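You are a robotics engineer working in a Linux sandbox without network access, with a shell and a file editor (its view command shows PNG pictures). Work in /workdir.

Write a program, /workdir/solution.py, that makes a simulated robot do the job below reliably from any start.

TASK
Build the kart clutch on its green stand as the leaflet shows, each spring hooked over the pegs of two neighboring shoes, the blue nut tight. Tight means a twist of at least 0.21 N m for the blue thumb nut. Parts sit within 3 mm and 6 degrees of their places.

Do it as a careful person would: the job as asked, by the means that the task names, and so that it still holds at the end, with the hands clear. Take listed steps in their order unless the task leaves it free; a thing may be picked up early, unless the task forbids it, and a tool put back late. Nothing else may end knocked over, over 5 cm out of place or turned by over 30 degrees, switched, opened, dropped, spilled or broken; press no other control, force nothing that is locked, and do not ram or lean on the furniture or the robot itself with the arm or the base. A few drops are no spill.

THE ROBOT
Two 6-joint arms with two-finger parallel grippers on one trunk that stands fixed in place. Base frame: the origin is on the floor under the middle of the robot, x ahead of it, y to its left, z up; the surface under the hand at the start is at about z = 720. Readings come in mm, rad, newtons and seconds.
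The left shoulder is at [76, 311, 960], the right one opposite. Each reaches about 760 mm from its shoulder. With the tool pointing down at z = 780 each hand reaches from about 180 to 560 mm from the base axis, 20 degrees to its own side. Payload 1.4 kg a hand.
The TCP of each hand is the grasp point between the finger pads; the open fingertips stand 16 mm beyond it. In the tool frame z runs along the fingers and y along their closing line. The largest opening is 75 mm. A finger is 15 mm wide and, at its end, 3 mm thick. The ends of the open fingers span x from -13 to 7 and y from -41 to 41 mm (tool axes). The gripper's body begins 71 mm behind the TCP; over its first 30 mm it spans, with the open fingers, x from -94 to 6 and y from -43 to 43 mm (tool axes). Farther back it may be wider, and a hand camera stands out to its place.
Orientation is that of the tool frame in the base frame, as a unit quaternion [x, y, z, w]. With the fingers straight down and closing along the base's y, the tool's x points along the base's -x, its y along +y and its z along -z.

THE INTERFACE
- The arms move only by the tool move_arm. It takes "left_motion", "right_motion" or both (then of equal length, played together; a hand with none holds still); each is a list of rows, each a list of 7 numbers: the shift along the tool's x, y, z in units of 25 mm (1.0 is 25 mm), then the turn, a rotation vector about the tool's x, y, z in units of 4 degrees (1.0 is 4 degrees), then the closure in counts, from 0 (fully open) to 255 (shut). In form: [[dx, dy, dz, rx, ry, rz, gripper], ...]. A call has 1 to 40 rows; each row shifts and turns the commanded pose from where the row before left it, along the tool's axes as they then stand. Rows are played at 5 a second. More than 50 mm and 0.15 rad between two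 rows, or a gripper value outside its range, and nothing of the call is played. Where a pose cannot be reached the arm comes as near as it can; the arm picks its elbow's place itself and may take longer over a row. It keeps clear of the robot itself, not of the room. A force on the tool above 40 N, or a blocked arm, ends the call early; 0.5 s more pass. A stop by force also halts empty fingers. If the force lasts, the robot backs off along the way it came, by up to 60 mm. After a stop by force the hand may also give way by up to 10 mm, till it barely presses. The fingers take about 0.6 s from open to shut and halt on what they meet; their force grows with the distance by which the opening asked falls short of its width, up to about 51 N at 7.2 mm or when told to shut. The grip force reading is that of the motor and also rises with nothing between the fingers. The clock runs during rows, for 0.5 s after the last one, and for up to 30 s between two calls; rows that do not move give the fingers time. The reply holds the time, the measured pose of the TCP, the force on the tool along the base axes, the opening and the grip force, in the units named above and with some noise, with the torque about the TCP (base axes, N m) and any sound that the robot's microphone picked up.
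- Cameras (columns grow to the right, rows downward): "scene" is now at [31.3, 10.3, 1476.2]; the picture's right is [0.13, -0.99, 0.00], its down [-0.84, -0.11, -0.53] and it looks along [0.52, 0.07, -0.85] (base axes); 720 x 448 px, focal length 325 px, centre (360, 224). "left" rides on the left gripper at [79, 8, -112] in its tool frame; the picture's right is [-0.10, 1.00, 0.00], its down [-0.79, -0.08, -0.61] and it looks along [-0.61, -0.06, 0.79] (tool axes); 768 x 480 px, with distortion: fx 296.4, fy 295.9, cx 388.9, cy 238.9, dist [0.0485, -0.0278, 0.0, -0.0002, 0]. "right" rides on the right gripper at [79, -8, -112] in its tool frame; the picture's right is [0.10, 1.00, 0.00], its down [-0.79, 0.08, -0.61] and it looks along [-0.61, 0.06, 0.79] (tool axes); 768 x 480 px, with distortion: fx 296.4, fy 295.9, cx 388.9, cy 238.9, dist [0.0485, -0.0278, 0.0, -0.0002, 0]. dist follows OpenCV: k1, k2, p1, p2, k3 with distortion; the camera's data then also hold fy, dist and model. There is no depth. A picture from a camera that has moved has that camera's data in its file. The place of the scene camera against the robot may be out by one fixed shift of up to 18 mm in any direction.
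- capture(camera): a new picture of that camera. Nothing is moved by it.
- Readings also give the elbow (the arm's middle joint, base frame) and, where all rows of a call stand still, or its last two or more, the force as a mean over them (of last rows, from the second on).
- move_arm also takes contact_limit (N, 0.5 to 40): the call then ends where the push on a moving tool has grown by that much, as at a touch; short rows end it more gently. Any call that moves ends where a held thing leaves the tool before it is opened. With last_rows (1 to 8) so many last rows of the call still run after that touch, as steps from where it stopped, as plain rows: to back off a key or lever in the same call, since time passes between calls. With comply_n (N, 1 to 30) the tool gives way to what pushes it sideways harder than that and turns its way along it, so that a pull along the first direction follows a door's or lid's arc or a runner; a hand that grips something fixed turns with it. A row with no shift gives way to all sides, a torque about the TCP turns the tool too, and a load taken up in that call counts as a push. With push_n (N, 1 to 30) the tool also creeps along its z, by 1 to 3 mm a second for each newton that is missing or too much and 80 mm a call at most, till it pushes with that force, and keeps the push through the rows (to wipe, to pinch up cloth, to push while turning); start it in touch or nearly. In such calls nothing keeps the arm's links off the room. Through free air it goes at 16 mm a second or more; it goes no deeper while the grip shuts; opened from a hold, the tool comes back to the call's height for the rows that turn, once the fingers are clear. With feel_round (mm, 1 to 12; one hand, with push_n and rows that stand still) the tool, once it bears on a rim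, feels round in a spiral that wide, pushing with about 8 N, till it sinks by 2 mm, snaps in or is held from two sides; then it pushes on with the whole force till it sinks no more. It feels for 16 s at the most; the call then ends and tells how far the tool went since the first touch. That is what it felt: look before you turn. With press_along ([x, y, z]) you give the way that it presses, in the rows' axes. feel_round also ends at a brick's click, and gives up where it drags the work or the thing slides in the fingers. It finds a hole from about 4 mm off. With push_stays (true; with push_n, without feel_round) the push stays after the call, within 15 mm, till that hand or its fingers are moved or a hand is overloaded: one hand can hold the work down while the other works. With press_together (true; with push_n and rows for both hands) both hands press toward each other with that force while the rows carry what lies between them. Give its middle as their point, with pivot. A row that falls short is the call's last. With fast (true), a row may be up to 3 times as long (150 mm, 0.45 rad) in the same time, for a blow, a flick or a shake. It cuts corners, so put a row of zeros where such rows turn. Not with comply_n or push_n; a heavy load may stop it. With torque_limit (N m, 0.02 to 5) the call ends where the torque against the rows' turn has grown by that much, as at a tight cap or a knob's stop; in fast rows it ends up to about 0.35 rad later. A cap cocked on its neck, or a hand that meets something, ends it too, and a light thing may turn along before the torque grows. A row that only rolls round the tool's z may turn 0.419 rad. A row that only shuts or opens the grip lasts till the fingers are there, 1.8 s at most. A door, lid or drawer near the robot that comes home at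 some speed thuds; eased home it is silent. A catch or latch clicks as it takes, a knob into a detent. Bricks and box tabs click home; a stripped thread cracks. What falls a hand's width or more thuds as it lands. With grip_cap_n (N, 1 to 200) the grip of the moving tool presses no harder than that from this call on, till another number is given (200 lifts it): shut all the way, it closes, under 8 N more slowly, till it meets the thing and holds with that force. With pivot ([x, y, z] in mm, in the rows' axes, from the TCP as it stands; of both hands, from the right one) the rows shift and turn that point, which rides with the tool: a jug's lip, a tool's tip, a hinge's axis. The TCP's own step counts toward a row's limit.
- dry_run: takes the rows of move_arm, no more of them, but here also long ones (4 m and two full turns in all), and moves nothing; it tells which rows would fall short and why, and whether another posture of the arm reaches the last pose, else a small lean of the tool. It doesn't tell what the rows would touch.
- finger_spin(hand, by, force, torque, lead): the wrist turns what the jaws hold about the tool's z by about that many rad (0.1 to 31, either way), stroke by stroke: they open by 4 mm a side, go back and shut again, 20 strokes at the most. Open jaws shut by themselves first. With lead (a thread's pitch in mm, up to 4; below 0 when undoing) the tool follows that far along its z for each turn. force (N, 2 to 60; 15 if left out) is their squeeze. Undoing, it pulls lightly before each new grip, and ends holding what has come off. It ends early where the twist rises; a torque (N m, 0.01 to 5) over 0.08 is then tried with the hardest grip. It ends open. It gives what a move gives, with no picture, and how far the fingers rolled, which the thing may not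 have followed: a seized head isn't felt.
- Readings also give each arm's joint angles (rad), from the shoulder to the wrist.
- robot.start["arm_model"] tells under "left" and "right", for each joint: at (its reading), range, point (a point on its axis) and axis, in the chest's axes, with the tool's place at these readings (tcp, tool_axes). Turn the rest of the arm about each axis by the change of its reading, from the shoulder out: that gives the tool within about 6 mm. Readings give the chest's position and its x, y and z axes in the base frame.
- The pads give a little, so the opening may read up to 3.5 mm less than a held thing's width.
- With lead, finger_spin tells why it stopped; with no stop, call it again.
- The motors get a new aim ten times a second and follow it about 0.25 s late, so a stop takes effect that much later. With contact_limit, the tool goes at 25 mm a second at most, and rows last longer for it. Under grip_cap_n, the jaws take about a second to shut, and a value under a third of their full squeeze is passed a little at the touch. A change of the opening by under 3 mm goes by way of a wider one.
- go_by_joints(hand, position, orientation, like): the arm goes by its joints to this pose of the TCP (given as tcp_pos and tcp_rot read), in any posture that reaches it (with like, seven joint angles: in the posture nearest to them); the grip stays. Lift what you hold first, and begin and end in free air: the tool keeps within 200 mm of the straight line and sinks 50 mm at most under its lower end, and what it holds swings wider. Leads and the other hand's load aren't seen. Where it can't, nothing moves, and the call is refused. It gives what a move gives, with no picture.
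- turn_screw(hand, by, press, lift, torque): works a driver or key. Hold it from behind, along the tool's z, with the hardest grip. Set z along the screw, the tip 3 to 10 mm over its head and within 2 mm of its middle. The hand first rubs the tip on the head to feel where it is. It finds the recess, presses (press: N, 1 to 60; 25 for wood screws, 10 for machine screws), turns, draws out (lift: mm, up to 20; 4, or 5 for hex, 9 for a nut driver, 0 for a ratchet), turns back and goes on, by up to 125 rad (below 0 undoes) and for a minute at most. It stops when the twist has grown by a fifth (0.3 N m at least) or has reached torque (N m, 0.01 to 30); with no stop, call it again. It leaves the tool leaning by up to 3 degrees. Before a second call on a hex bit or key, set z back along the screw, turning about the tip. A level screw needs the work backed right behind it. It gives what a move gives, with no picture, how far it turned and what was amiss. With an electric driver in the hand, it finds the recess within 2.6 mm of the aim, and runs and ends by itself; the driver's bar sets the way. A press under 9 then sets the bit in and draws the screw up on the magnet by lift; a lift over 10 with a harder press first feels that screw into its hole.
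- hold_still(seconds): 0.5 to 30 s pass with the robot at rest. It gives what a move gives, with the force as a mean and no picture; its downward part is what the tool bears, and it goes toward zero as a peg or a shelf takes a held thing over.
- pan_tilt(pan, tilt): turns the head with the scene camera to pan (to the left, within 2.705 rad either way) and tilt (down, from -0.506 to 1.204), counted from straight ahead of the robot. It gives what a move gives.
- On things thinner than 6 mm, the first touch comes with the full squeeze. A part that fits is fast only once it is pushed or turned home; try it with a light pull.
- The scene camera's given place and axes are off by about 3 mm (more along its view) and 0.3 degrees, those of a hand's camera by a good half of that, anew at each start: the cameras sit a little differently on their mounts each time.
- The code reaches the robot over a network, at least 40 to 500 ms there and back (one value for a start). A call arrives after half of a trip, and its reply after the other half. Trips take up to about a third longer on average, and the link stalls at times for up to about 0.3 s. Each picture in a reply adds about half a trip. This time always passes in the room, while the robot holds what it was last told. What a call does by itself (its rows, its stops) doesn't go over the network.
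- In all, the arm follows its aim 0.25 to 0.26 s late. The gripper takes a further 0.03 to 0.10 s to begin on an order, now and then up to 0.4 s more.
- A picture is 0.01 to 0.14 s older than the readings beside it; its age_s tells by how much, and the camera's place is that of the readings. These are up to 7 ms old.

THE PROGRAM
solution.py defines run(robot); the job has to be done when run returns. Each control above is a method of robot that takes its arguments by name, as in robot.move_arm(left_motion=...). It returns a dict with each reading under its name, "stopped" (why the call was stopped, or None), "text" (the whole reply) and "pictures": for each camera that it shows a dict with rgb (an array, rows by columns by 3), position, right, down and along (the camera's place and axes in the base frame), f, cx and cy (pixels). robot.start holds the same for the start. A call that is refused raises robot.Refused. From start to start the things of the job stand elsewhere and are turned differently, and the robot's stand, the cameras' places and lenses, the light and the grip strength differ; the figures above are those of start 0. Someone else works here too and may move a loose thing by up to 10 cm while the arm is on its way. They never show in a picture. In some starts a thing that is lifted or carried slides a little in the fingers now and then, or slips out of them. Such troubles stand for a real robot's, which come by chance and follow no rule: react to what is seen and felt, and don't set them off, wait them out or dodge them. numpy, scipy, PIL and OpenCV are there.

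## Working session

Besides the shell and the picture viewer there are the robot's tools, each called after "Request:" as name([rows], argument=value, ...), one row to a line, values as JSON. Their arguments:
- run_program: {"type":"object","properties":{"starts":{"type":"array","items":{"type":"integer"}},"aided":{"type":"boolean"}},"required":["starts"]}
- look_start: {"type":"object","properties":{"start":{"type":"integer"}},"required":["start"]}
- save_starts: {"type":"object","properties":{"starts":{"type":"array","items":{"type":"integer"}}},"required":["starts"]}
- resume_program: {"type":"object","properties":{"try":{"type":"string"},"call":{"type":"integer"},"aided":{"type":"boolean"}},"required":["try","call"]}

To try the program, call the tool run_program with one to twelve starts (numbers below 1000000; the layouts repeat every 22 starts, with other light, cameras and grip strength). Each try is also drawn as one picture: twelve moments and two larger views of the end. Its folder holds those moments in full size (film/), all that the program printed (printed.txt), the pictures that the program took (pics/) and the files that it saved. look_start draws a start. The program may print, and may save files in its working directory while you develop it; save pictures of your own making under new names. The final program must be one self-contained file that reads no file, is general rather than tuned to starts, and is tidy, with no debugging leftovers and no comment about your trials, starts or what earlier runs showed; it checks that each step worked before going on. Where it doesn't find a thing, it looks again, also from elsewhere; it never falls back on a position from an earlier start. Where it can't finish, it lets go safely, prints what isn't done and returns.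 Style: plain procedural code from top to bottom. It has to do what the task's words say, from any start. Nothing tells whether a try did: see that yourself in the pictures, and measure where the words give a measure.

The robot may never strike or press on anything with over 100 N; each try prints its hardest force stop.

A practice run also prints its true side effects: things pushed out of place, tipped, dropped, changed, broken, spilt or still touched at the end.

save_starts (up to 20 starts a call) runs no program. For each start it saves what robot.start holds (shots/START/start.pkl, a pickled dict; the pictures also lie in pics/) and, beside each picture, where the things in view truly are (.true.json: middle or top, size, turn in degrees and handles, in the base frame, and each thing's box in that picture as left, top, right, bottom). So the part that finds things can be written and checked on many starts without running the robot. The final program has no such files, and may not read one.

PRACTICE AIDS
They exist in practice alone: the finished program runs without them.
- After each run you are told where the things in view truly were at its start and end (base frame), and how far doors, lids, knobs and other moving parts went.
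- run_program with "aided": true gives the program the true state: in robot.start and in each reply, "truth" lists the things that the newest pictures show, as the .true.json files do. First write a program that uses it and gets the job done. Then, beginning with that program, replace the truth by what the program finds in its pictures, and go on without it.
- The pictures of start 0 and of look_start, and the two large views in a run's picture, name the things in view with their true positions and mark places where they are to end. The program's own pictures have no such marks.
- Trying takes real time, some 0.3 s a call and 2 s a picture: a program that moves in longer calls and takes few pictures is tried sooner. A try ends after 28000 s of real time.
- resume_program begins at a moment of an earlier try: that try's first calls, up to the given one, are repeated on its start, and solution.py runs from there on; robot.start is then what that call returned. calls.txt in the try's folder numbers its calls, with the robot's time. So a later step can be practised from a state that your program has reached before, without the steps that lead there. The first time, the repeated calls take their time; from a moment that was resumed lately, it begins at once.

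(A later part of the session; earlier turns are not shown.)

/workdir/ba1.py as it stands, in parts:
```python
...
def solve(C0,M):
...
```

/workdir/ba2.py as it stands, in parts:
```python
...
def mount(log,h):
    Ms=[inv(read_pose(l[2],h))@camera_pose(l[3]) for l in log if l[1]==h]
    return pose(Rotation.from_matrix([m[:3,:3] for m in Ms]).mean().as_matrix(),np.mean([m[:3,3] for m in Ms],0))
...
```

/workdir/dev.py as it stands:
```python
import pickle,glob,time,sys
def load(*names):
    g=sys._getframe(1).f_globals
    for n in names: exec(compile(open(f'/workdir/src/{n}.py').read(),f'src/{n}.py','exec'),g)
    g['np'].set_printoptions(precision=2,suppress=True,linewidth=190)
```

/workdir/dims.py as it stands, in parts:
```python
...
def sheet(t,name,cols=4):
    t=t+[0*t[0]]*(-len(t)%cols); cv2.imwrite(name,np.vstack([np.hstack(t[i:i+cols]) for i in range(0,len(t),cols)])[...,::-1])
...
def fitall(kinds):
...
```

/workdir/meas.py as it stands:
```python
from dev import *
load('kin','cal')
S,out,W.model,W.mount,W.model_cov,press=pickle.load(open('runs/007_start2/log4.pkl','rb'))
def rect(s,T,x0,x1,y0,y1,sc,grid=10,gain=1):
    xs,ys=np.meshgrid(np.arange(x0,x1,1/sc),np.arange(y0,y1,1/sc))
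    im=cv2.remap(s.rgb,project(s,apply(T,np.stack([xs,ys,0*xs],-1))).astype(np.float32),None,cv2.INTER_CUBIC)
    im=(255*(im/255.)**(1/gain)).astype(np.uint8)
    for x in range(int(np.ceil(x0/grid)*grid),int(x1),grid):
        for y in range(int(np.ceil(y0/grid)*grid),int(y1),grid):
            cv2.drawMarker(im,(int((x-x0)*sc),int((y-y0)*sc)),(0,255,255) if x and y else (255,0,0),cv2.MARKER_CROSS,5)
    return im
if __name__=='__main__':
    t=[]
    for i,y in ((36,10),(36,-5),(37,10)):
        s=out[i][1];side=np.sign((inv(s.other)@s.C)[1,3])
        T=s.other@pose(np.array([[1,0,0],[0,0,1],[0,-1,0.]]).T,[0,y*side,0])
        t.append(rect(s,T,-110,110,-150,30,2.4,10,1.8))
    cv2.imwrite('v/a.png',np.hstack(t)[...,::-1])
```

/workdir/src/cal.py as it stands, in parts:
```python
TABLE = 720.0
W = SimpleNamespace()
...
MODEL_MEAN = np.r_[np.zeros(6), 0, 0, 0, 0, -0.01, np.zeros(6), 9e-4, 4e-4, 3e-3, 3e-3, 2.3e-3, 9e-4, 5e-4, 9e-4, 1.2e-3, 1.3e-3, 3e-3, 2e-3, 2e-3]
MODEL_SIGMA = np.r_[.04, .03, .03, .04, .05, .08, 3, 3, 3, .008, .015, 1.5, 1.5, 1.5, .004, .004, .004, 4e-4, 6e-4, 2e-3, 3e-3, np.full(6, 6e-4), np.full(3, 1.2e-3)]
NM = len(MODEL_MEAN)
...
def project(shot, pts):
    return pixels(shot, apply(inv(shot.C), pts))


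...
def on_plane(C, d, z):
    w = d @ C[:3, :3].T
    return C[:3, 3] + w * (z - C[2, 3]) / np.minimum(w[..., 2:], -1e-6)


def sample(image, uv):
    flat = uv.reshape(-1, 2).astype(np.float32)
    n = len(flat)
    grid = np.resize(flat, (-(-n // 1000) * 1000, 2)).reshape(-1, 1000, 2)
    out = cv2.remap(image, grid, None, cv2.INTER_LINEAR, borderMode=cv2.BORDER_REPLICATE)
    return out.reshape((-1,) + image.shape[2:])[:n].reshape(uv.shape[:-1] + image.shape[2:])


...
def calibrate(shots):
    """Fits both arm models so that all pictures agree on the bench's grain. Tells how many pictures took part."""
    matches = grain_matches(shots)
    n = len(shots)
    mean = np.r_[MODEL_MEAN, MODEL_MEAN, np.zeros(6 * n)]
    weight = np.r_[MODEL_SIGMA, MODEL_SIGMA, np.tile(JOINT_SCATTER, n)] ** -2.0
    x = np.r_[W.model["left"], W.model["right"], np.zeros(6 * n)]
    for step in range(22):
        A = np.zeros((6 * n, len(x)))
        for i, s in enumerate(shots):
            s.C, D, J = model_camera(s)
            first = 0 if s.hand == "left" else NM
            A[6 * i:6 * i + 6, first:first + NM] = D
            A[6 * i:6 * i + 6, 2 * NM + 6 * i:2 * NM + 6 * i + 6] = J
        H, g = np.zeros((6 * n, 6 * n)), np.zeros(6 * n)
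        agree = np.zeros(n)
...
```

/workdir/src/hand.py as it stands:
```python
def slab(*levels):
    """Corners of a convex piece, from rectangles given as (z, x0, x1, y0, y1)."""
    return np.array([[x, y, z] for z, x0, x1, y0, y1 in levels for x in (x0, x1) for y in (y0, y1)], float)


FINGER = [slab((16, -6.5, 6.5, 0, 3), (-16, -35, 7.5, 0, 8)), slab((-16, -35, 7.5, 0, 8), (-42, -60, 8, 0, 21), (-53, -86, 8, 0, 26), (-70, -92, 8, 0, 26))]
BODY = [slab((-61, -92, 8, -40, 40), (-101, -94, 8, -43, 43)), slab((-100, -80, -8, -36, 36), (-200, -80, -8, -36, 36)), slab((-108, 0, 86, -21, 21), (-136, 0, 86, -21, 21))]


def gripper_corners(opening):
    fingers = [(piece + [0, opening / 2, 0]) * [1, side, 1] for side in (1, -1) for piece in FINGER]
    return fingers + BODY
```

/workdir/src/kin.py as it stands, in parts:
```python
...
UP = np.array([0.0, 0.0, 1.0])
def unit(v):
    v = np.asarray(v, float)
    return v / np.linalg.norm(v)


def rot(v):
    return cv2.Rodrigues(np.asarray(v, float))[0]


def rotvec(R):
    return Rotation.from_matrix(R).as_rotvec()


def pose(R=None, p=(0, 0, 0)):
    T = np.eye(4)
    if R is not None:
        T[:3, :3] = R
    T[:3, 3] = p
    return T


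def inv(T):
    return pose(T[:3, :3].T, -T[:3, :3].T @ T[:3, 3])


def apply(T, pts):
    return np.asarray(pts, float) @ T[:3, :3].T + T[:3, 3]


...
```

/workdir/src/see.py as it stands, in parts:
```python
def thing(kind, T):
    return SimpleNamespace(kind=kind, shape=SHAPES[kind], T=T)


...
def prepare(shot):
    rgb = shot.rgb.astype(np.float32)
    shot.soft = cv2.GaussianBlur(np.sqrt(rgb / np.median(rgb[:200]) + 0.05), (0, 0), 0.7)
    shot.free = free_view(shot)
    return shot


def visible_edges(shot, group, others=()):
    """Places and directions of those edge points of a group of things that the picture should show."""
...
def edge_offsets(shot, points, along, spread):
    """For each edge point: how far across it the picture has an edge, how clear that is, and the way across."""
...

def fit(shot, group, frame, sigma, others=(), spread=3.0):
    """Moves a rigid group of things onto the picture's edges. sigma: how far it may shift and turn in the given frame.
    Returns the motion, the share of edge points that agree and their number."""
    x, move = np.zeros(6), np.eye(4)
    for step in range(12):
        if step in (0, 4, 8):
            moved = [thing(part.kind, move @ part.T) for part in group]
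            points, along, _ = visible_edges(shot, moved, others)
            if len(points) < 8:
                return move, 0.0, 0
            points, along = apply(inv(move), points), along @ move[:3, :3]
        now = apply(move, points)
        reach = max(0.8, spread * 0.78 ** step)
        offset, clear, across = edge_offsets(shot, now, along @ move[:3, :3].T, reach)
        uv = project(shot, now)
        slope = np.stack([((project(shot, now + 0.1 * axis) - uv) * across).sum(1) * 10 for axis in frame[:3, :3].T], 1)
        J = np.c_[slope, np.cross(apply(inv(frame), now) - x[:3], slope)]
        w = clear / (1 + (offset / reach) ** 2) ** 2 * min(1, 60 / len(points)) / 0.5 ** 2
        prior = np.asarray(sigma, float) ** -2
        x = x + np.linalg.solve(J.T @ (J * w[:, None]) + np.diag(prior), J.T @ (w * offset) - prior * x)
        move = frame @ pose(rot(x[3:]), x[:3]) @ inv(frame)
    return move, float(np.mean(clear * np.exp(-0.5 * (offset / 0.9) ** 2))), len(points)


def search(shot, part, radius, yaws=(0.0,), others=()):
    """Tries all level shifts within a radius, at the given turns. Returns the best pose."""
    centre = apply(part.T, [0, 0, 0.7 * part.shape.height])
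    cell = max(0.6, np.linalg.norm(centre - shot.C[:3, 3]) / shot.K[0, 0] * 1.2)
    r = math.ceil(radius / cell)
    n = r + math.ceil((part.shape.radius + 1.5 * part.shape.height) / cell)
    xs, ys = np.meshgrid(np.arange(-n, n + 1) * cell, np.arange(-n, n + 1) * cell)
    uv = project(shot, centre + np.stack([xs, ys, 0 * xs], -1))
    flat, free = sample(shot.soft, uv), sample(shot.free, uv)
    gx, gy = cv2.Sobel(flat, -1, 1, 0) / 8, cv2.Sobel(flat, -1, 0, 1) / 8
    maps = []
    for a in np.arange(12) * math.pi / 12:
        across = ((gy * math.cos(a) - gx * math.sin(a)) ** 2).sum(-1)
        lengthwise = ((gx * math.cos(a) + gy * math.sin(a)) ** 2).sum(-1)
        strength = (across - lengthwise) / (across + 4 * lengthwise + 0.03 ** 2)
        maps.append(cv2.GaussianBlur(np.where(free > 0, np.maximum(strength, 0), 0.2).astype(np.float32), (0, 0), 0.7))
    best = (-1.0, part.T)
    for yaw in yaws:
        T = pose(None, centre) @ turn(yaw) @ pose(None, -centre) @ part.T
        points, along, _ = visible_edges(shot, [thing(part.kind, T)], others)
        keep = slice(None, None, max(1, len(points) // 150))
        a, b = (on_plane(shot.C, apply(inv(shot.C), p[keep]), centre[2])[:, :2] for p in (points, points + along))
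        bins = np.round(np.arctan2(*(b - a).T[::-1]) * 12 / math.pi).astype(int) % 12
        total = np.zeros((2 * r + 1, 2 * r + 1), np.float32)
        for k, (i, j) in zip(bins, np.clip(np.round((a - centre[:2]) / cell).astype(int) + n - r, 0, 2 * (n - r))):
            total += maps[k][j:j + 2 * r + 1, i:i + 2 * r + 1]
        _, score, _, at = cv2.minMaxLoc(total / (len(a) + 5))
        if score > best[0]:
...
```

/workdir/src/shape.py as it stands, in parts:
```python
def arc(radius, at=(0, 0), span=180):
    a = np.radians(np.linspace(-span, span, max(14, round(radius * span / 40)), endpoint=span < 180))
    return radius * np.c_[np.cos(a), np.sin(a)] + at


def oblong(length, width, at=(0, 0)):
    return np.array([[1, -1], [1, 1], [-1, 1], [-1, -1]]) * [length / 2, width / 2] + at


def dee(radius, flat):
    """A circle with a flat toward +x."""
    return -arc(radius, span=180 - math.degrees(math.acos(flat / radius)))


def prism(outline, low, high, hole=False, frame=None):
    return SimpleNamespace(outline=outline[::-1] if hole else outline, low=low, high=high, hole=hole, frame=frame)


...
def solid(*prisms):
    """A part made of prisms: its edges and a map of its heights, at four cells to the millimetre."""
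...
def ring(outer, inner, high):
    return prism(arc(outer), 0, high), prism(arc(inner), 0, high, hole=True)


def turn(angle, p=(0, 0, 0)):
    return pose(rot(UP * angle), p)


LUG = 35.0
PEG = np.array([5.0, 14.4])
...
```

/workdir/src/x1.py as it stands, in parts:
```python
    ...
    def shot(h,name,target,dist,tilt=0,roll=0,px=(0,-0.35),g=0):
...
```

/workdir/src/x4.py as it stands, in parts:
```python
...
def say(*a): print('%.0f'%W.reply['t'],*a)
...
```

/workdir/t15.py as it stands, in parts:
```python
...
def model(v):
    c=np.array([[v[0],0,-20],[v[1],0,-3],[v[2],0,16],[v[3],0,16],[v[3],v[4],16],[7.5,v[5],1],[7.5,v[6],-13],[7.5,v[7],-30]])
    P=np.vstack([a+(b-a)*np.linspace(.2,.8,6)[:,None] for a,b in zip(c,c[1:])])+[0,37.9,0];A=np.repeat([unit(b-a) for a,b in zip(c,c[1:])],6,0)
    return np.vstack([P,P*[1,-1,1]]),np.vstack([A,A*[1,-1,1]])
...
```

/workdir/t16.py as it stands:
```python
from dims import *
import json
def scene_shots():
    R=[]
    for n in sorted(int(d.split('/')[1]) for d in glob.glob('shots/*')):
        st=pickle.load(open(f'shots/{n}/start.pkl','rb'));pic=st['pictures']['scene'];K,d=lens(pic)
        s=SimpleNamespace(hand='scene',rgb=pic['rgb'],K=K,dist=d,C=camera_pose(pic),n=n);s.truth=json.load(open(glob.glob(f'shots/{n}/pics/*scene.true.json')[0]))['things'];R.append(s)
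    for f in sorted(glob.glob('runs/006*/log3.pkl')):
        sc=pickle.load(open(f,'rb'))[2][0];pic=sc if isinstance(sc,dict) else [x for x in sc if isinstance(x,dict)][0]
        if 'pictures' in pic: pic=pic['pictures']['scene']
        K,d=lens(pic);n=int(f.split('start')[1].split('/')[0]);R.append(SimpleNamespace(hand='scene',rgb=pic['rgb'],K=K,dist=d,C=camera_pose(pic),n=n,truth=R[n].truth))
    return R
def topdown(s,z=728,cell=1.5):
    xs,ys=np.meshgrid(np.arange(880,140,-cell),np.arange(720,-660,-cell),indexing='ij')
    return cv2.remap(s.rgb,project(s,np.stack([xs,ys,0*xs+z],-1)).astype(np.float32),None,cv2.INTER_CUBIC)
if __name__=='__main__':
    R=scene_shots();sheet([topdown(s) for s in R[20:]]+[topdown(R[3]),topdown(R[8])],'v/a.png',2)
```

View /workdir/v/a.png

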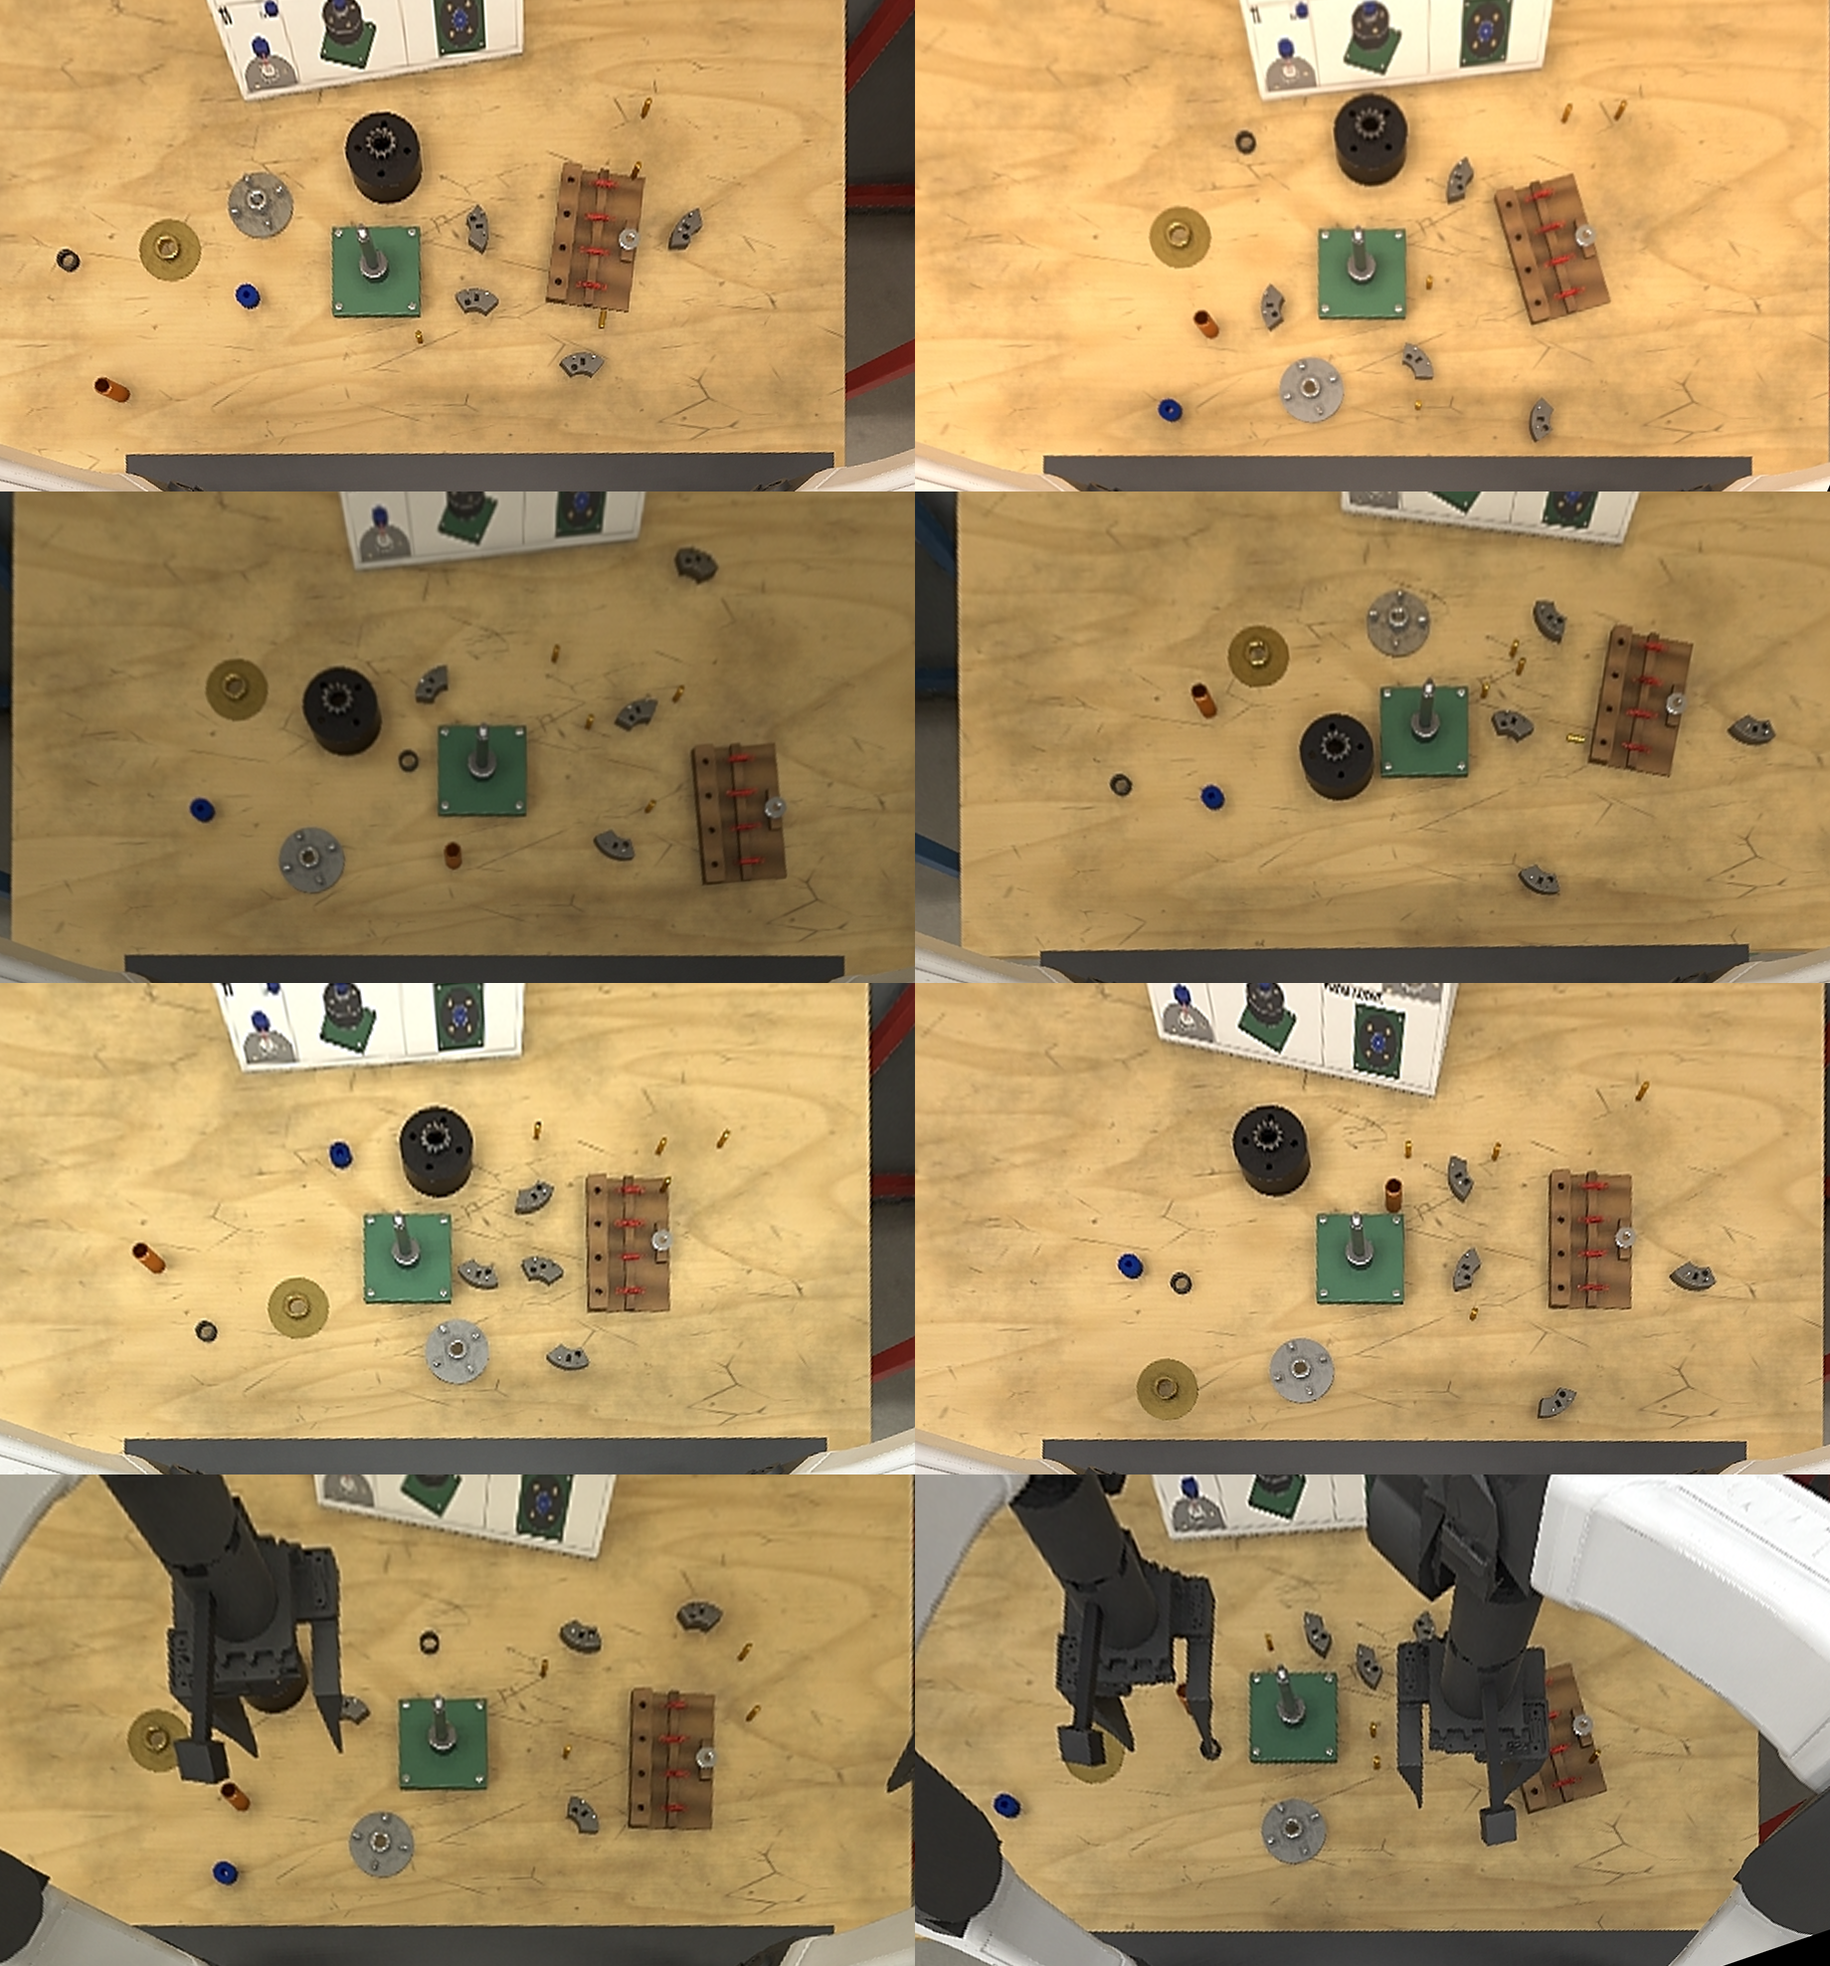

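```bash
cd /workdir && cat > t17.py <<'E'
from t16 import *
R=scene_shots();C={}
def feat(s):
    xs,ys=np.meshgrid(np.arange(220,700,10.),np.arange(-400,500,10.));px=sample(s.rgb.astype(np.float32),project(s,np.stack([xs,ys,0*xs+720],-1))).reshape(-1,3)
    px=px[px[:,0]>1.35*px[:,2]];wood=np.median(px,0)
    L=np.log((s.rgb/wood)+.1)-np.log(1.1);return np.stack([L[...,1],L[...,0]-L[...,1],L[...,2]-L[...,1]],-1),wood,px
for s in R[:20]:
    F,wood,px=feat(s);L=np.log(px/wood+.1)-np.log(1.1)
    if s.n<8: print(wood,np.std(np.c_[L[:,1],L[:,0]-L[:,1],L[:,2]-L[:,1]],0))
    for t in s.truth:
        if 'box' in t:
            x0,y0,x1,y1=t['box'];p=F[y0:y1+1,x0:x1+1].reshape(-1,3)
            if not len(p): continue
            d=np.linalg.norm(p*[.5,1,1],axis=1) if 'spring' not in t['name'] else p[:,1]
            C.setdefault(t['name'],[]).append(np.median(p[d>=np.quantile(d,.55 if 'spring' not in t['name'] else .8)],0))
    for name,sel in (('green',(F[...,1]<-.4)&(F[...,2]<.4)&(F[...,0]>-1.)),('blue',F[...,2]>1),('brass',(F[...,2]<-.55)&(F[...,1]<.3))):
        sel[:140]=False;sel[:,:150]=False;sel[:,600:]=False;sel[380:]=False
        if sel.sum()>5: C.setdefault(name,[]).append(np.median(F[sel],0))
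for k,v in C.items(): print(k,len(v),np.median(v,0),np.quantile(v,.1,0),np.quantile(v,.9,0))
for s in R[20:]:
    F,wood,px=feat(s)
    sp=np.mean([t['centre'] for t in s.truth if 'spring' in t['name']],0);u,v=project(s,sp).astype(int);print(s.n,np.median(F[v-15:v+15,u-15:u+15].reshape(-1,3),0))
t=[np.clip((feat(s)[0][130:360,170:560]*[80,200,150]+[200,128,128]),0,255).astype(np.uint8) for s in R[20:24]]
sheet([cv2.resize(x,None,fx=2.4,fy=2.4,interpolation=cv2.INTER_NEAREST) for x in t],'v/a.png',2)
E
python3 t17.py
```

```text
[156.62 129.63  81.58] [0.25 0.05 0.06]
[207.34 164.24 103.71] [0.33 0.06 0.07]
[214.25 182.59 120.89] [0.28 0.05 0.07]
[174.56 145.69  89.52] [0.31 0.05 0.08]
[185.04 153.67  96.84] [0.26 0.03 0.08]
[202.15 166.97 110.8 ] [0.27 0.06 0.07]
[175.13 145.52  92.5 ] [0.29 0.05 0.06]
[168.21 141.94  89.61] [0.24 0.05 0.06]
black spacer 17 [-1.    0.03 -0.05] [-1.14 -0.04 -0.18] [-0.79  0.1   0.15]
drive plate 20 [-0.2  -0.13  0.32] [-0.66 -0.13  0.28] [-0.14 -0.1   0.33]
clutch shoe 74 [-0.52 -0.08  0.23] [-0.66 -0.1   0.15] [-0.39 -0.05  0.27]
red spring 55 [-1.1   0.68  0.01] [-1.28  0.62 -0.09] [-0.98  0.77  0.07]
bronze bush 18 [-0.87  0.38 -0.59] [-1.06  0.27 -0.69] [-0.79  0.4  -0.31]
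gold grease guard 19 [-0.37  0.03 -0.27] [-0.76 -0.06 -0.35] [-0.26  0.06  0.23]
green 20 [-0.37 -0.45  0.13] [-0.42 -0.46  0.11] [-0.34 -0.44  0.14]
blue 15 [-1.15 -0.51  1.19] [-1.23 -0.56  1.15] [-1.08 -0.46  1.22]
brass 20 [-1.12  0.19 -0.75] [-1.31  0.17 -0.81] [-0.78  0.22 -0.69]
brass weight 14 [-0.54  0.15 -0.7 ] [-0.65  0.09 -0.94] [-0.39  0.21 -0.48]
clutch drum 9 [-1.24 -0.04  0.19] [-1.32 -0.06  0.12] [-1.2  -0.01  0.23]
thrust washer 3 [-0.2  -0.08  0.25] [-0.22 -0.09  0.25] [-0.19 -0.07  0.27]
blue thumb nut 1 [-1.18 -0.49  1.17] [-1.18 -0.49  1.17] [-1.18 -0.49  1.17]
1 [-0.61  0.11 -0.01]
11 [-0.58  0.11 -0.01]
14 [-0.65  0.1  -0.  ]
17 [-0.65  0.11 -0.01]
2 [-0.55  0.09 -0.  ]
5 [-0.58  0.1  -0.01]
```

View /workdir/v/a.png

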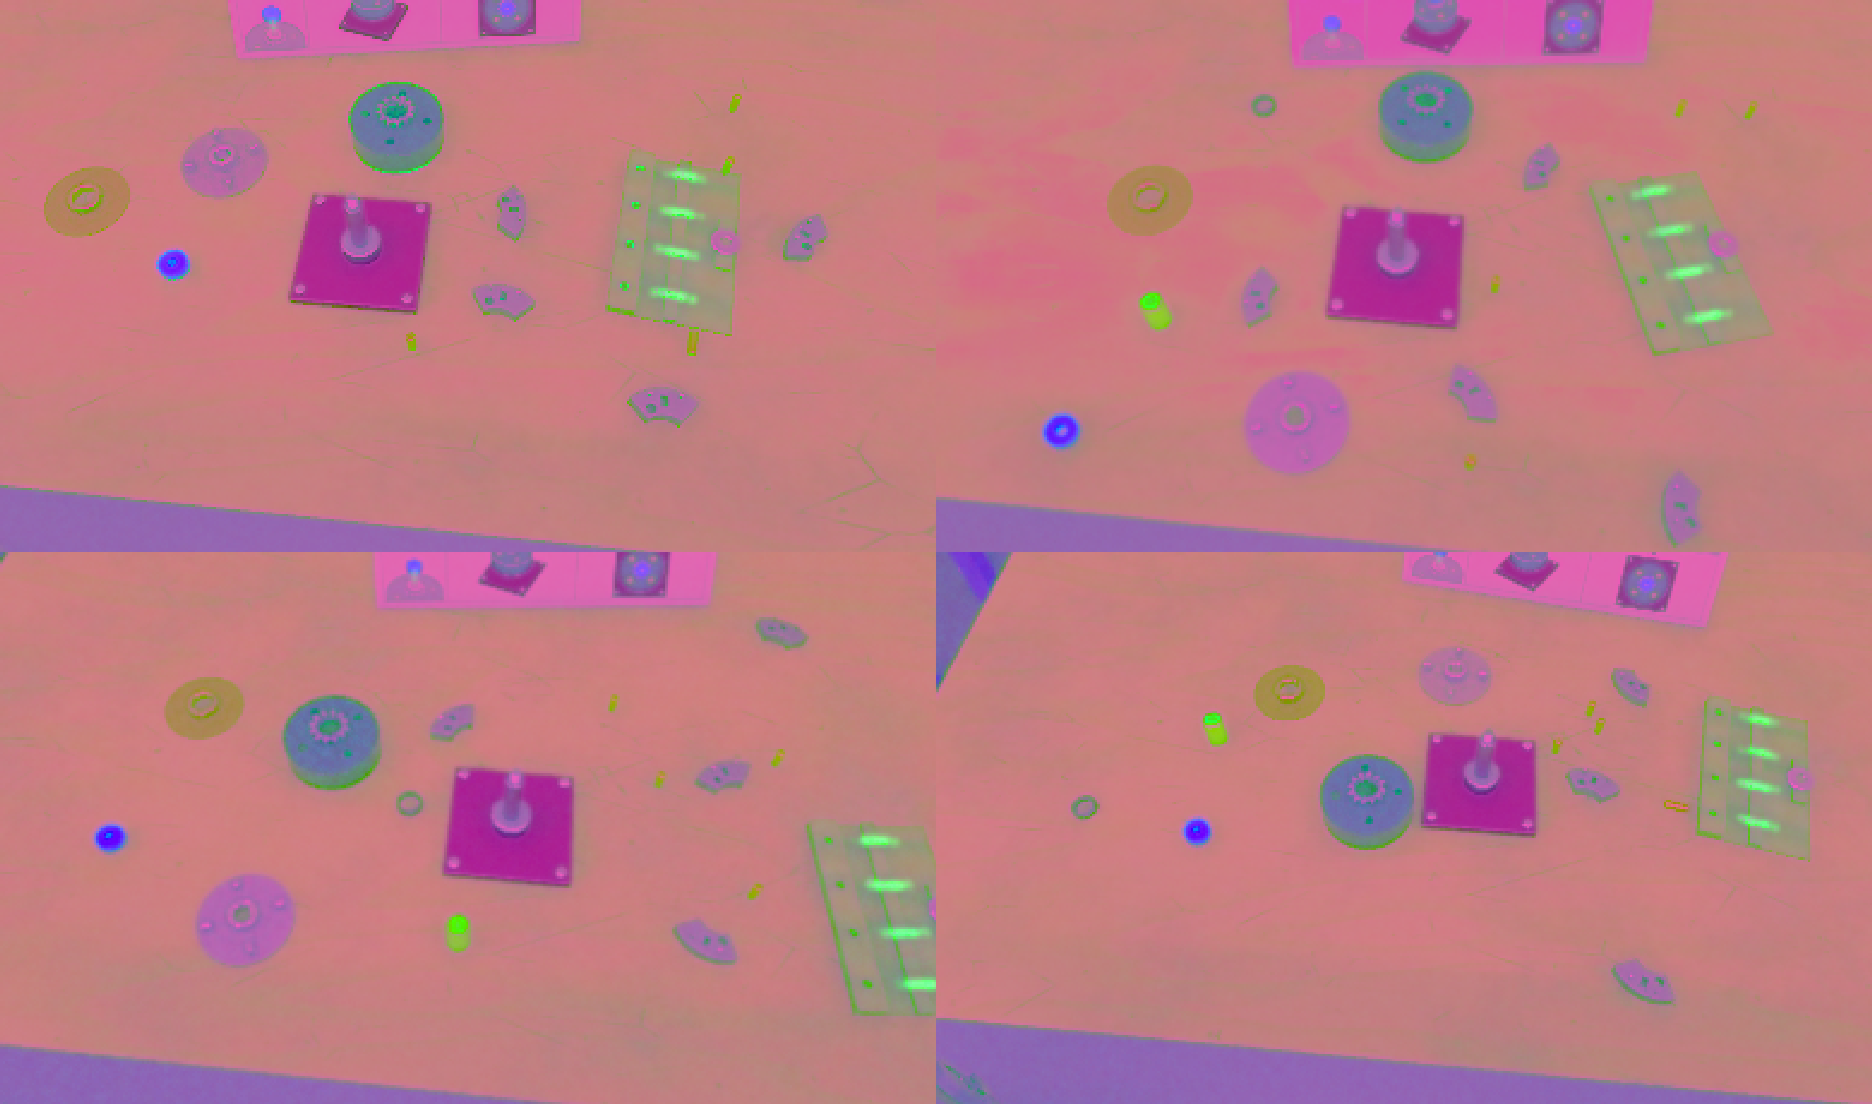

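```bash
cd /workdir && cat > t18.py <<'E'
from dims import *
from meas import rect
R=fitall(['spring']);T=R[0][1].T
B=T@pose(None,[0,75,-11])
t=[]
for s,z in ((S[13],4),(S[11],4),(S[12],11),(out[27][1],11),(out[29][1],18),(out[32][1],12)):
    t.append(rect(s,B@pose(None,[0,0,z]),-80,80,-115,115,2.0,10,1.2))
a=np.hstack(t)
s,p=fitall(['drum'])[0];v=unit(np.r_[(s.C[:3,3]-p.T[:3,3])[:2],0]);x=np.cross(v,UP)
b=np.hstack([rect(s,pose(np.c_[x,-UP,np.cross(x,-UP)],p.T[:3,3]*[1,1,0]),-40,40,-795,-735,6,10,2.2)]+[rect(s,pose(None,[*p.T[:2,3],z]),-40,40,-30,30,6,10,2.2) for z in (764,767,770)])
cv2.imwrite('v/a.png',np.vstack([a,b])[...,::-1])
E
python3 t18.py
```

```text
27 spring [ 386.95 -235.99  730.5 ] [  0.  -0. -91.] 0.72 135 0.08
28 spring [ 384.01 -237.39  731.32] [  0.01   0.   -90.69] 0.78 142 0.07
29 spring [ 384.39 -236.04  731.6 ] [  0.02   0.02 -90.19] 0.76 143 0.07
30 spring [ 384.13 -237.11  729.58] [  0.04   0.04 -90.83] 0.75 144 0.07
16 drum [593.83  44.84 722.35] [-0.05 -0.02 -0.  ] 0.59 480 0.19
```

View /workdir/v/a.png

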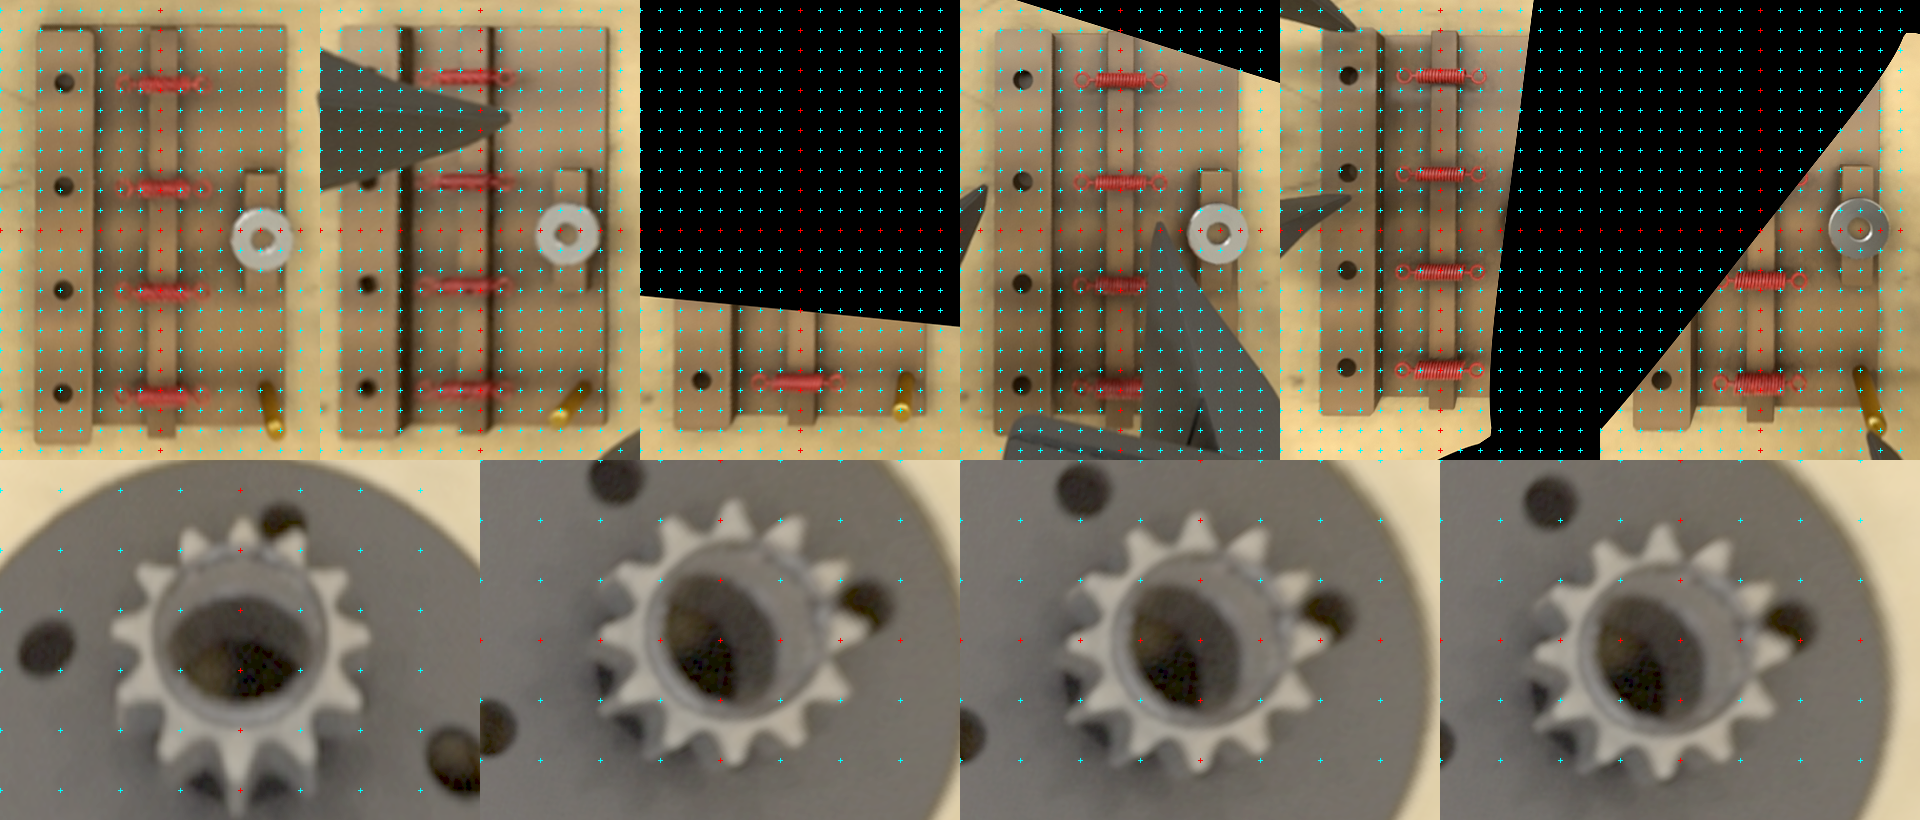

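```bash
cd /workdir && python3 - <<'E'
s=open('src/shape.py').read()
s=s[:s.index('LUG = 35.0')]
s=s.replace('''def prism(outline''','''def cog(tip, root, teeth):
    a = (np.repeat(np.arange(teeth), 4) + np.tile([-0.36, -0.07, 0.07, 0.36], teeth)) * 2 * math.pi / teeth
    return np.c_[np.cos(a), np.sin(a)] * np.tile([root, tip, tip, root], teeth)[:, None]


def prism(outline''')
s+='''LUG = 35.5
PEG = np.array([4.65, 13.85])
POCKET = np.array([-8.0, 12.3])
EYE = 18.75
QUARTERS = [k * math.pi / 2 for k in range(4)]
SHAPES = {
    "stand": solid(prism(oblong(130, 130), 0, 8), prism(arc(19.9), 8, 24), prism(dee(9.5, 7.6), 24, 90), prism(arc(4.6), 90, 104.7)),
    "board": solid(prism(oblong(124, 196), 0, 4), prism(oblong(28, 196, (-48, 0)), 4, 16), prism(oblong(13, 196), 4, 11.3), prism(oblong(15, 60, (48, 0)), 4, 12)),
    "spacer": solid(*ring(14.8, 10.2, 8)),
    "plate": solid(prism(arc(48), 0, 4.8), prism(arc(13.6), 4.8, 17.6), prism(dee(9.7, 7.9), 0, 17.6, hole=True),
                   *[prism(oblong(8.8, 4.6, (LUG, 0)) @ rot(UP * a)[:2, :2].T, 4.8, 18) for a in QUARTERS]),
    "shoe": solid(prism(np.vstack([arc(48.1, (-LUG, 0), 41.1), arc(22.5, (-LUG, 0), 41.1)[::-1]]), 0, 16), prism(oblong(10.7, 6.7), 0, 16, hole=True),
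                  prism(arc(4.85, POCKET), 0, 16, hole=True), prism(arc(1.35, PEG), 16, 23.5), prism(arc(1.35, PEG * [1, -1]), 16, 23.5)),
    "weight": solid(prism(arc(4.4), 0, 25)),
    "spring": solid(prism(arc(3.55), -11.8, 11.8, frame=pose(rot([0, math.pi / 2, 0]), [0, 0, 3.7])),
                    *[prism(arc(r, (x, 0)), 3.5, 3.9, hole=r < 3) for x in (-EYE, EYE) for r in (4, 2.5)]),
    "bush": solid(*ring(12.35, 9.7, 40)),
    "guard": solid(prism(arc(46), 0, 1.3), prism(arc(16.3), 1.3, 10.3), prism(arc(13.2), 0, 10.3, hole=True)),
    "drum": solid(prism(arc(53), 0, 35), prism(cog(21, 15.5, 12), 43, 50), prism(arc(13.5), 0, 50, hole=True)),
    "washer": solid(*ring(14.7, 5.5, 2.8)),
    "nut": solid(*ring(15.9, 5.1, 12)),
}
'''
open('src/shape.py','w').write(s)

s=open('src/see.py').read()
a=s.index('def fit(');b=s.index('def search(')
s=s[:a]+'''def align(shot, edges, frame, sigma, spread):
    """Finds the rigid motion that lays edge points onto the picture's edges. sigma: how far they may shift and turn in the frame.
    Returns the motion and the share of the points that agree."""
    x, move = np.zeros(6), np.eye(4)
    prior = np.asarray(sigma, float) ** -2
    for step in range(12):
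        if step % 4 == 0:
            points, along = edges(move)
        if len(points) < 12:
            return move, 0.0
        now = apply(move, points)
        reach = max(0.8, spread * 0.78 ** step)
        offset, clear, across = edge_offsets(shot, now, along @ move[:3, :3].T, reach)
        uv = project(shot, now)
        slope = np.stack([((project(shot, now + 0.1 * axis) - uv) * across).sum(1) * 10 for axis in frame[:3, :3].T], 1)
        J = np.c_[slope, np.cross(apply(inv(frame), now) - x[:3], slope)]
        w = clear / (1 + (offset / reach) ** 2) ** 2 * min(1, 100 / len(points)) / 0.5 ** 2
        x = x + np.linalg.solve(J.T @ (J * w[:, None]) + np.diag(prior), J.T @ (w * offset) - prior * x)
        move = frame @ pose(rot(x[3:]), x[:3]) @ inv(frame)
    return move, float(np.mean(clear * np.exp(-0.5 * (offset / 0.9) ** 2)))


def fit(shot, group, frame, sigma, others=(), spread=3.0):
    """Aligns a rigid group of things with the picture."""
    def edges(move):
        points, along, _ = visible_edges(shot, [thing(part.kind, move @ part.T) for part in group], others)
        return apply(inv(move), points), along @ move[:3, :3]

    return align(shot, edges, frame, sigma, spread)


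def measure_mount(shots):
    """How a hand's camera sits on its mount, from where the open fingers show in its pictures."""
    hand = shots[0].hand
    view = prepare(SimpleNamespace(**{**vars(shots[0]), "rgb": np.median([s.rgb for s in shots], 0), "C": W.mount[hand]}))
    points = np.vstack([a + (b - a) * np.linspace(0.2, 0.8, 6)[:, None] for a, b in zip(FINGER_OUTLINE, FINGER_OUTLINE[1:])])
    along = np.repeat([unit(d) for d in np.diff(FINGER_OUTLINE, axis=0)], 6, 0)
    both = [np.vstack([v, v * [1, -1, 1]]) for v in (points, along)]
    move, agree = align(view, lambda move: both, W.mount[hand], [1.6, 1.6, 2.5, 0.003, 0.003, 0.003], 7.0)
    error = inv(W.mount[hand]) @ inv(move) @ W.mount[hand]
    say("mount", hand, error[:3, 3], agree)  #D
    if agree > 0.5:
        W.model[hand][11:17] = np.r_[error[:3, 3], rotvec(error[:3, :3])]


'''+s[b:]
s=s.replace('''def search(shot, part, radius, yaws=(0.0,), others=()):
    """Tries all level shifts within a radius, at the given turns. Returns the best pose."""
    centre = apply(part.T, [0, 0, 0.7 * part.shape.height])''','''def search(shot, part, radius, poses, others=()):
    """Tries each of the poses at all level shifts within a radius. Returns the best."""
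    centre = apply(part.T, [0, 0, 0.6 * part.shape.height])''')
s=s.replace('''    for yaw in yaws:
        T = pose(None, centre) @ turn(yaw) @ pose(None, -centre) @ part.T
''','''    for T in poses:
''')
open('src/see.py','w').write(s)
s=open('src/hand.py').read()
s=s.replace('BODY =','FINGER_OUTLINE = np.array([[-31.1, 0, -20], [-21.1, 0, -3], [-5.5, 0, 16], [6, 0, 16], [6, 2.75, 16], [7.5, 4.15, 1], [7.5, 6.6, -13], [7.5, 13.75, -30]]) + [0, 37.9, 0]\nBODY =')
open('src/hand.py','w').write(s)
s=open('src/cal.py').read()
s=s.replace("1.5, 1.5, 1.5, .004, .004, .004,","0.4, 0.4, 0.5, .003, .003, .003,")
s=s.replace("mean = np.r_[MODEL_MEAN, MODEL_MEAN, np.zeros(6 * n)]","x = mean = np.r_[W.model[\"left\"], W.model[\"right\"], np.zeros(6 * n)]")
s=s.replace("    x = np.r_[W.model[\"left\"], W.model[\"right\"], np.zeros(6 * n)]\n    for step","    for step")
open('src/cal.py','w').write(s)
E
cat > src/find.py <<'E'
def kind(count, colour, spot, period, mass):
    return SimpleNamespace(count=count, colour=colour, spot=spot, period=math.radians(period), mass=mass)


# spot: radius of the coloured patch, radius beyond which that colour ends, and the patch's height. period: the turn after which it looks alike.
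KINDS = {
    "stand": kind(1, "green", (62, 95, 8), 360, 0),
    "board": kind(1, "brown", (60, 120, 10), 360, 0),
    "drum": kind(1, "dark", (50, 64, 25), 30, 0.6),
    "plate": kind(1, "grey", (45, 52, 5), 360, 0.3),
    "guard": kind(1, "brass", (43, 50, 2), 0, 0.08),
    "nut": kind(1, "blue", (14, 22, 10), 0, 0.03),
    "bush": kind(1, "bronze", (12, 30, 22), 0, 0.06),
    "spring": kind(4, "red", (6, 26, 15), 180, 0.005),
    "shoe": kind(4, "grey", (17, 36, 15), 360, 0.12),
    "washer": kind(1, "grey", (13, 18, 14), 0, 0.015),
    "spacer": kind(1, "dark", (15, 20, 6), 0, 0.02),
    "weight": kind(4, "brass", (6, 16, 12), 0, 0.014),
}


def ramp(x, zero, one):
    return np.clip((x - zero) / (one - zero), 0, 1)


def colour_maps(rgb, seen):
    """How much each pixel has of each colour, judged against the bench's wood."""
    warm = seen & (rgb[..., 0] > 1.35 * rgb[..., 2])
    logs = np.log(rgb / np.median(rgb[warm], 0) + 0.1) - math.log(1.1)
    light, red, blue = logs[..., 1], logs[..., 0] - logs[..., 1], logs[..., 2] - logs[..., 1]
    maps = {
        "wood": ramp(abs(blue), 0.14, 0.1) * ramp(abs(red), 0.2, 0.15) * ramp(light, -0.95, -0.8),
        "green": ramp(red, -0.22, -0.34) * ramp(blue, 0.6, 0.4),
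        "brown": ramp(red, 0.04, 0.08) * ramp(light, -0.2, -0.4) * ramp(blue, -0.2, -0.12),
        "dark": ramp(light, -0.55, -0.9) * ramp(abs(red), 0.18, 0.1) * ramp(blue, -0.35, -0.2),
        "grey": ramp(blue, 0.08, 0.17) * ramp(blue, 0.7, 0.5) * ramp(light, -1.1, -0.9) * ramp(red, -0.34, -0.22),
        "brass": ramp(blue, -0.1, -0.25) * ramp(red, 0.34, 0.24),
        "blue": ramp(blue, 0.55, 0.9),
        "bronze": ramp(red, 0.22, 0.32) * ramp(blue, -0.15, -0.35),
        "red": ramp(red, 0.25, 0.5) * ramp(blue, -0.35, -0.15),
    }
    return {name: (m * seen).astype(np.float32) for name, m in maps.items()}


def disc(radius):
    n = math.ceil(radius)
    return (np.hypot(*np.mgrid[-n:n + 1, -n:n + 1]) <= radius).astype(np.uint8)


def spot(shot, wanted, built=()):
    """Rough places of things by their colours, the large ones first. wanted: how many of each kind. built: things to leave out."""
    cell = 2.5
    grid = np.stack(np.meshgrid(np.arange(120, 900, cell), np.arange(-700, 760, cell), [TABLE + 10], indexing="ij"), -1)[:, :, 0]
    uv = project(shot, grid)
    maps = colour_maps(sample(shot.rgb.astype(np.float32), uv), sample(shot.free, uv) > 0)
    wood = cv2.morphologyEx((maps["wood"] > 0.5).astype(np.uint8), cv2.MORPH_OPEN, disc(2))
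    bench = cv2.morphologyEx(wood, cv2.MORPH_CLOSE, disc(80 / cell)).astype(np.float32)
    W.bench = grid[cv2.erode(bench, disc(65 / cell), borderValue=0) > 0][:, :2]
    for part in built:
        outline = on_plane(shot.C, apply(inv(shot.C) @ part.T, part.shape.points[part.shape.points[:, 2] > 8 * (part.kind == "stand")]), TABLE + 10)
        cv2.fillConvexPoly(bench, cv2.convexHull(np.round((outline - grid[0, 0])[:, 1::-1] / cell).astype(np.int32)), 0)
    found = []
    for name, sort in KINDS.items():
        inner, outer, height = sort.spot
        for _ in range(wanted.get(name, 0)):
            patch = maps[sort.colour] * bench
            within, beyond = disc(inner / cell), disc((outer + 8) / cell) - np.pad(disc(outer / cell), math.ceil((outer + 8) / cell) - math.ceil(outer / cell))
            score = cv2.filter2D(patch, -1, within / within.sum()) - cv2.filter2D(maps[sort.colour], -1, beyond / beyond.sum())
            best = np.unravel_index(score.argmax(), score.shape)
            if score[best] < 0.2:
                break
            centre = grid[best]
            for _ in range(3):
                near = np.linalg.norm(grid - centre, axis=-1) < outer
                centre = np.average(grid[near], 0, patch[near] + 1e-6)
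            for colour in [sort.colour] if name in ("stand", "board", "weight", "spring") else ["grey", "dark", "brass", "bronze", "red"][:2 + 3 * (name == "bush")] + [sort.colour]:
                maps[colour][near] = 0
            found.append(thing(name, turn(0, on_plane(shot.C, apply(inv(shot.C), centre), TABLE + height) - height * UP)))
            found[-1].score = score[best]  #D
    return found
E
cat > t19.py <<'E'
from t16 import *
load('find')
R=scene_shots();t=[]
for s in R[20:]+[R[0],R[4],R[6],R[7]]:
    prepare(s);t0=time.time();F=spot(s,{k:v.count for k,v in KINDS.items()});im=topdown(s)
    for p in F:
        x,y=p.T[:2,3];u,v=int((720-y)/1.5),int((880-x)/1.5);cv2.circle(im,(u,v),int(p.shape.radius/1.5)+3,(0,255,255),1);cv2.putText(im,'%s %.0f'%(p.kind[:3],p.score*100),(u+8,v-10),0,.45,(255,0,255),1)
    t.append(im);print(s.n,len(F),round(time.time()-t0,1))
sheet(t[:8],'v/a.png',2)
E
sed -i 's/^    g\[.np.\].set_print.*/&; g.setdefault("say",print)/' dev.py; python3 t19.py
```

```text
1 21 1.2
11 21 1.2
14 21 1.2
17 21 1.1
2 21 1.2
5 21 1.2
0 21 1.1
4 19 1.2
6 20 1.2
7 20 1.2
```

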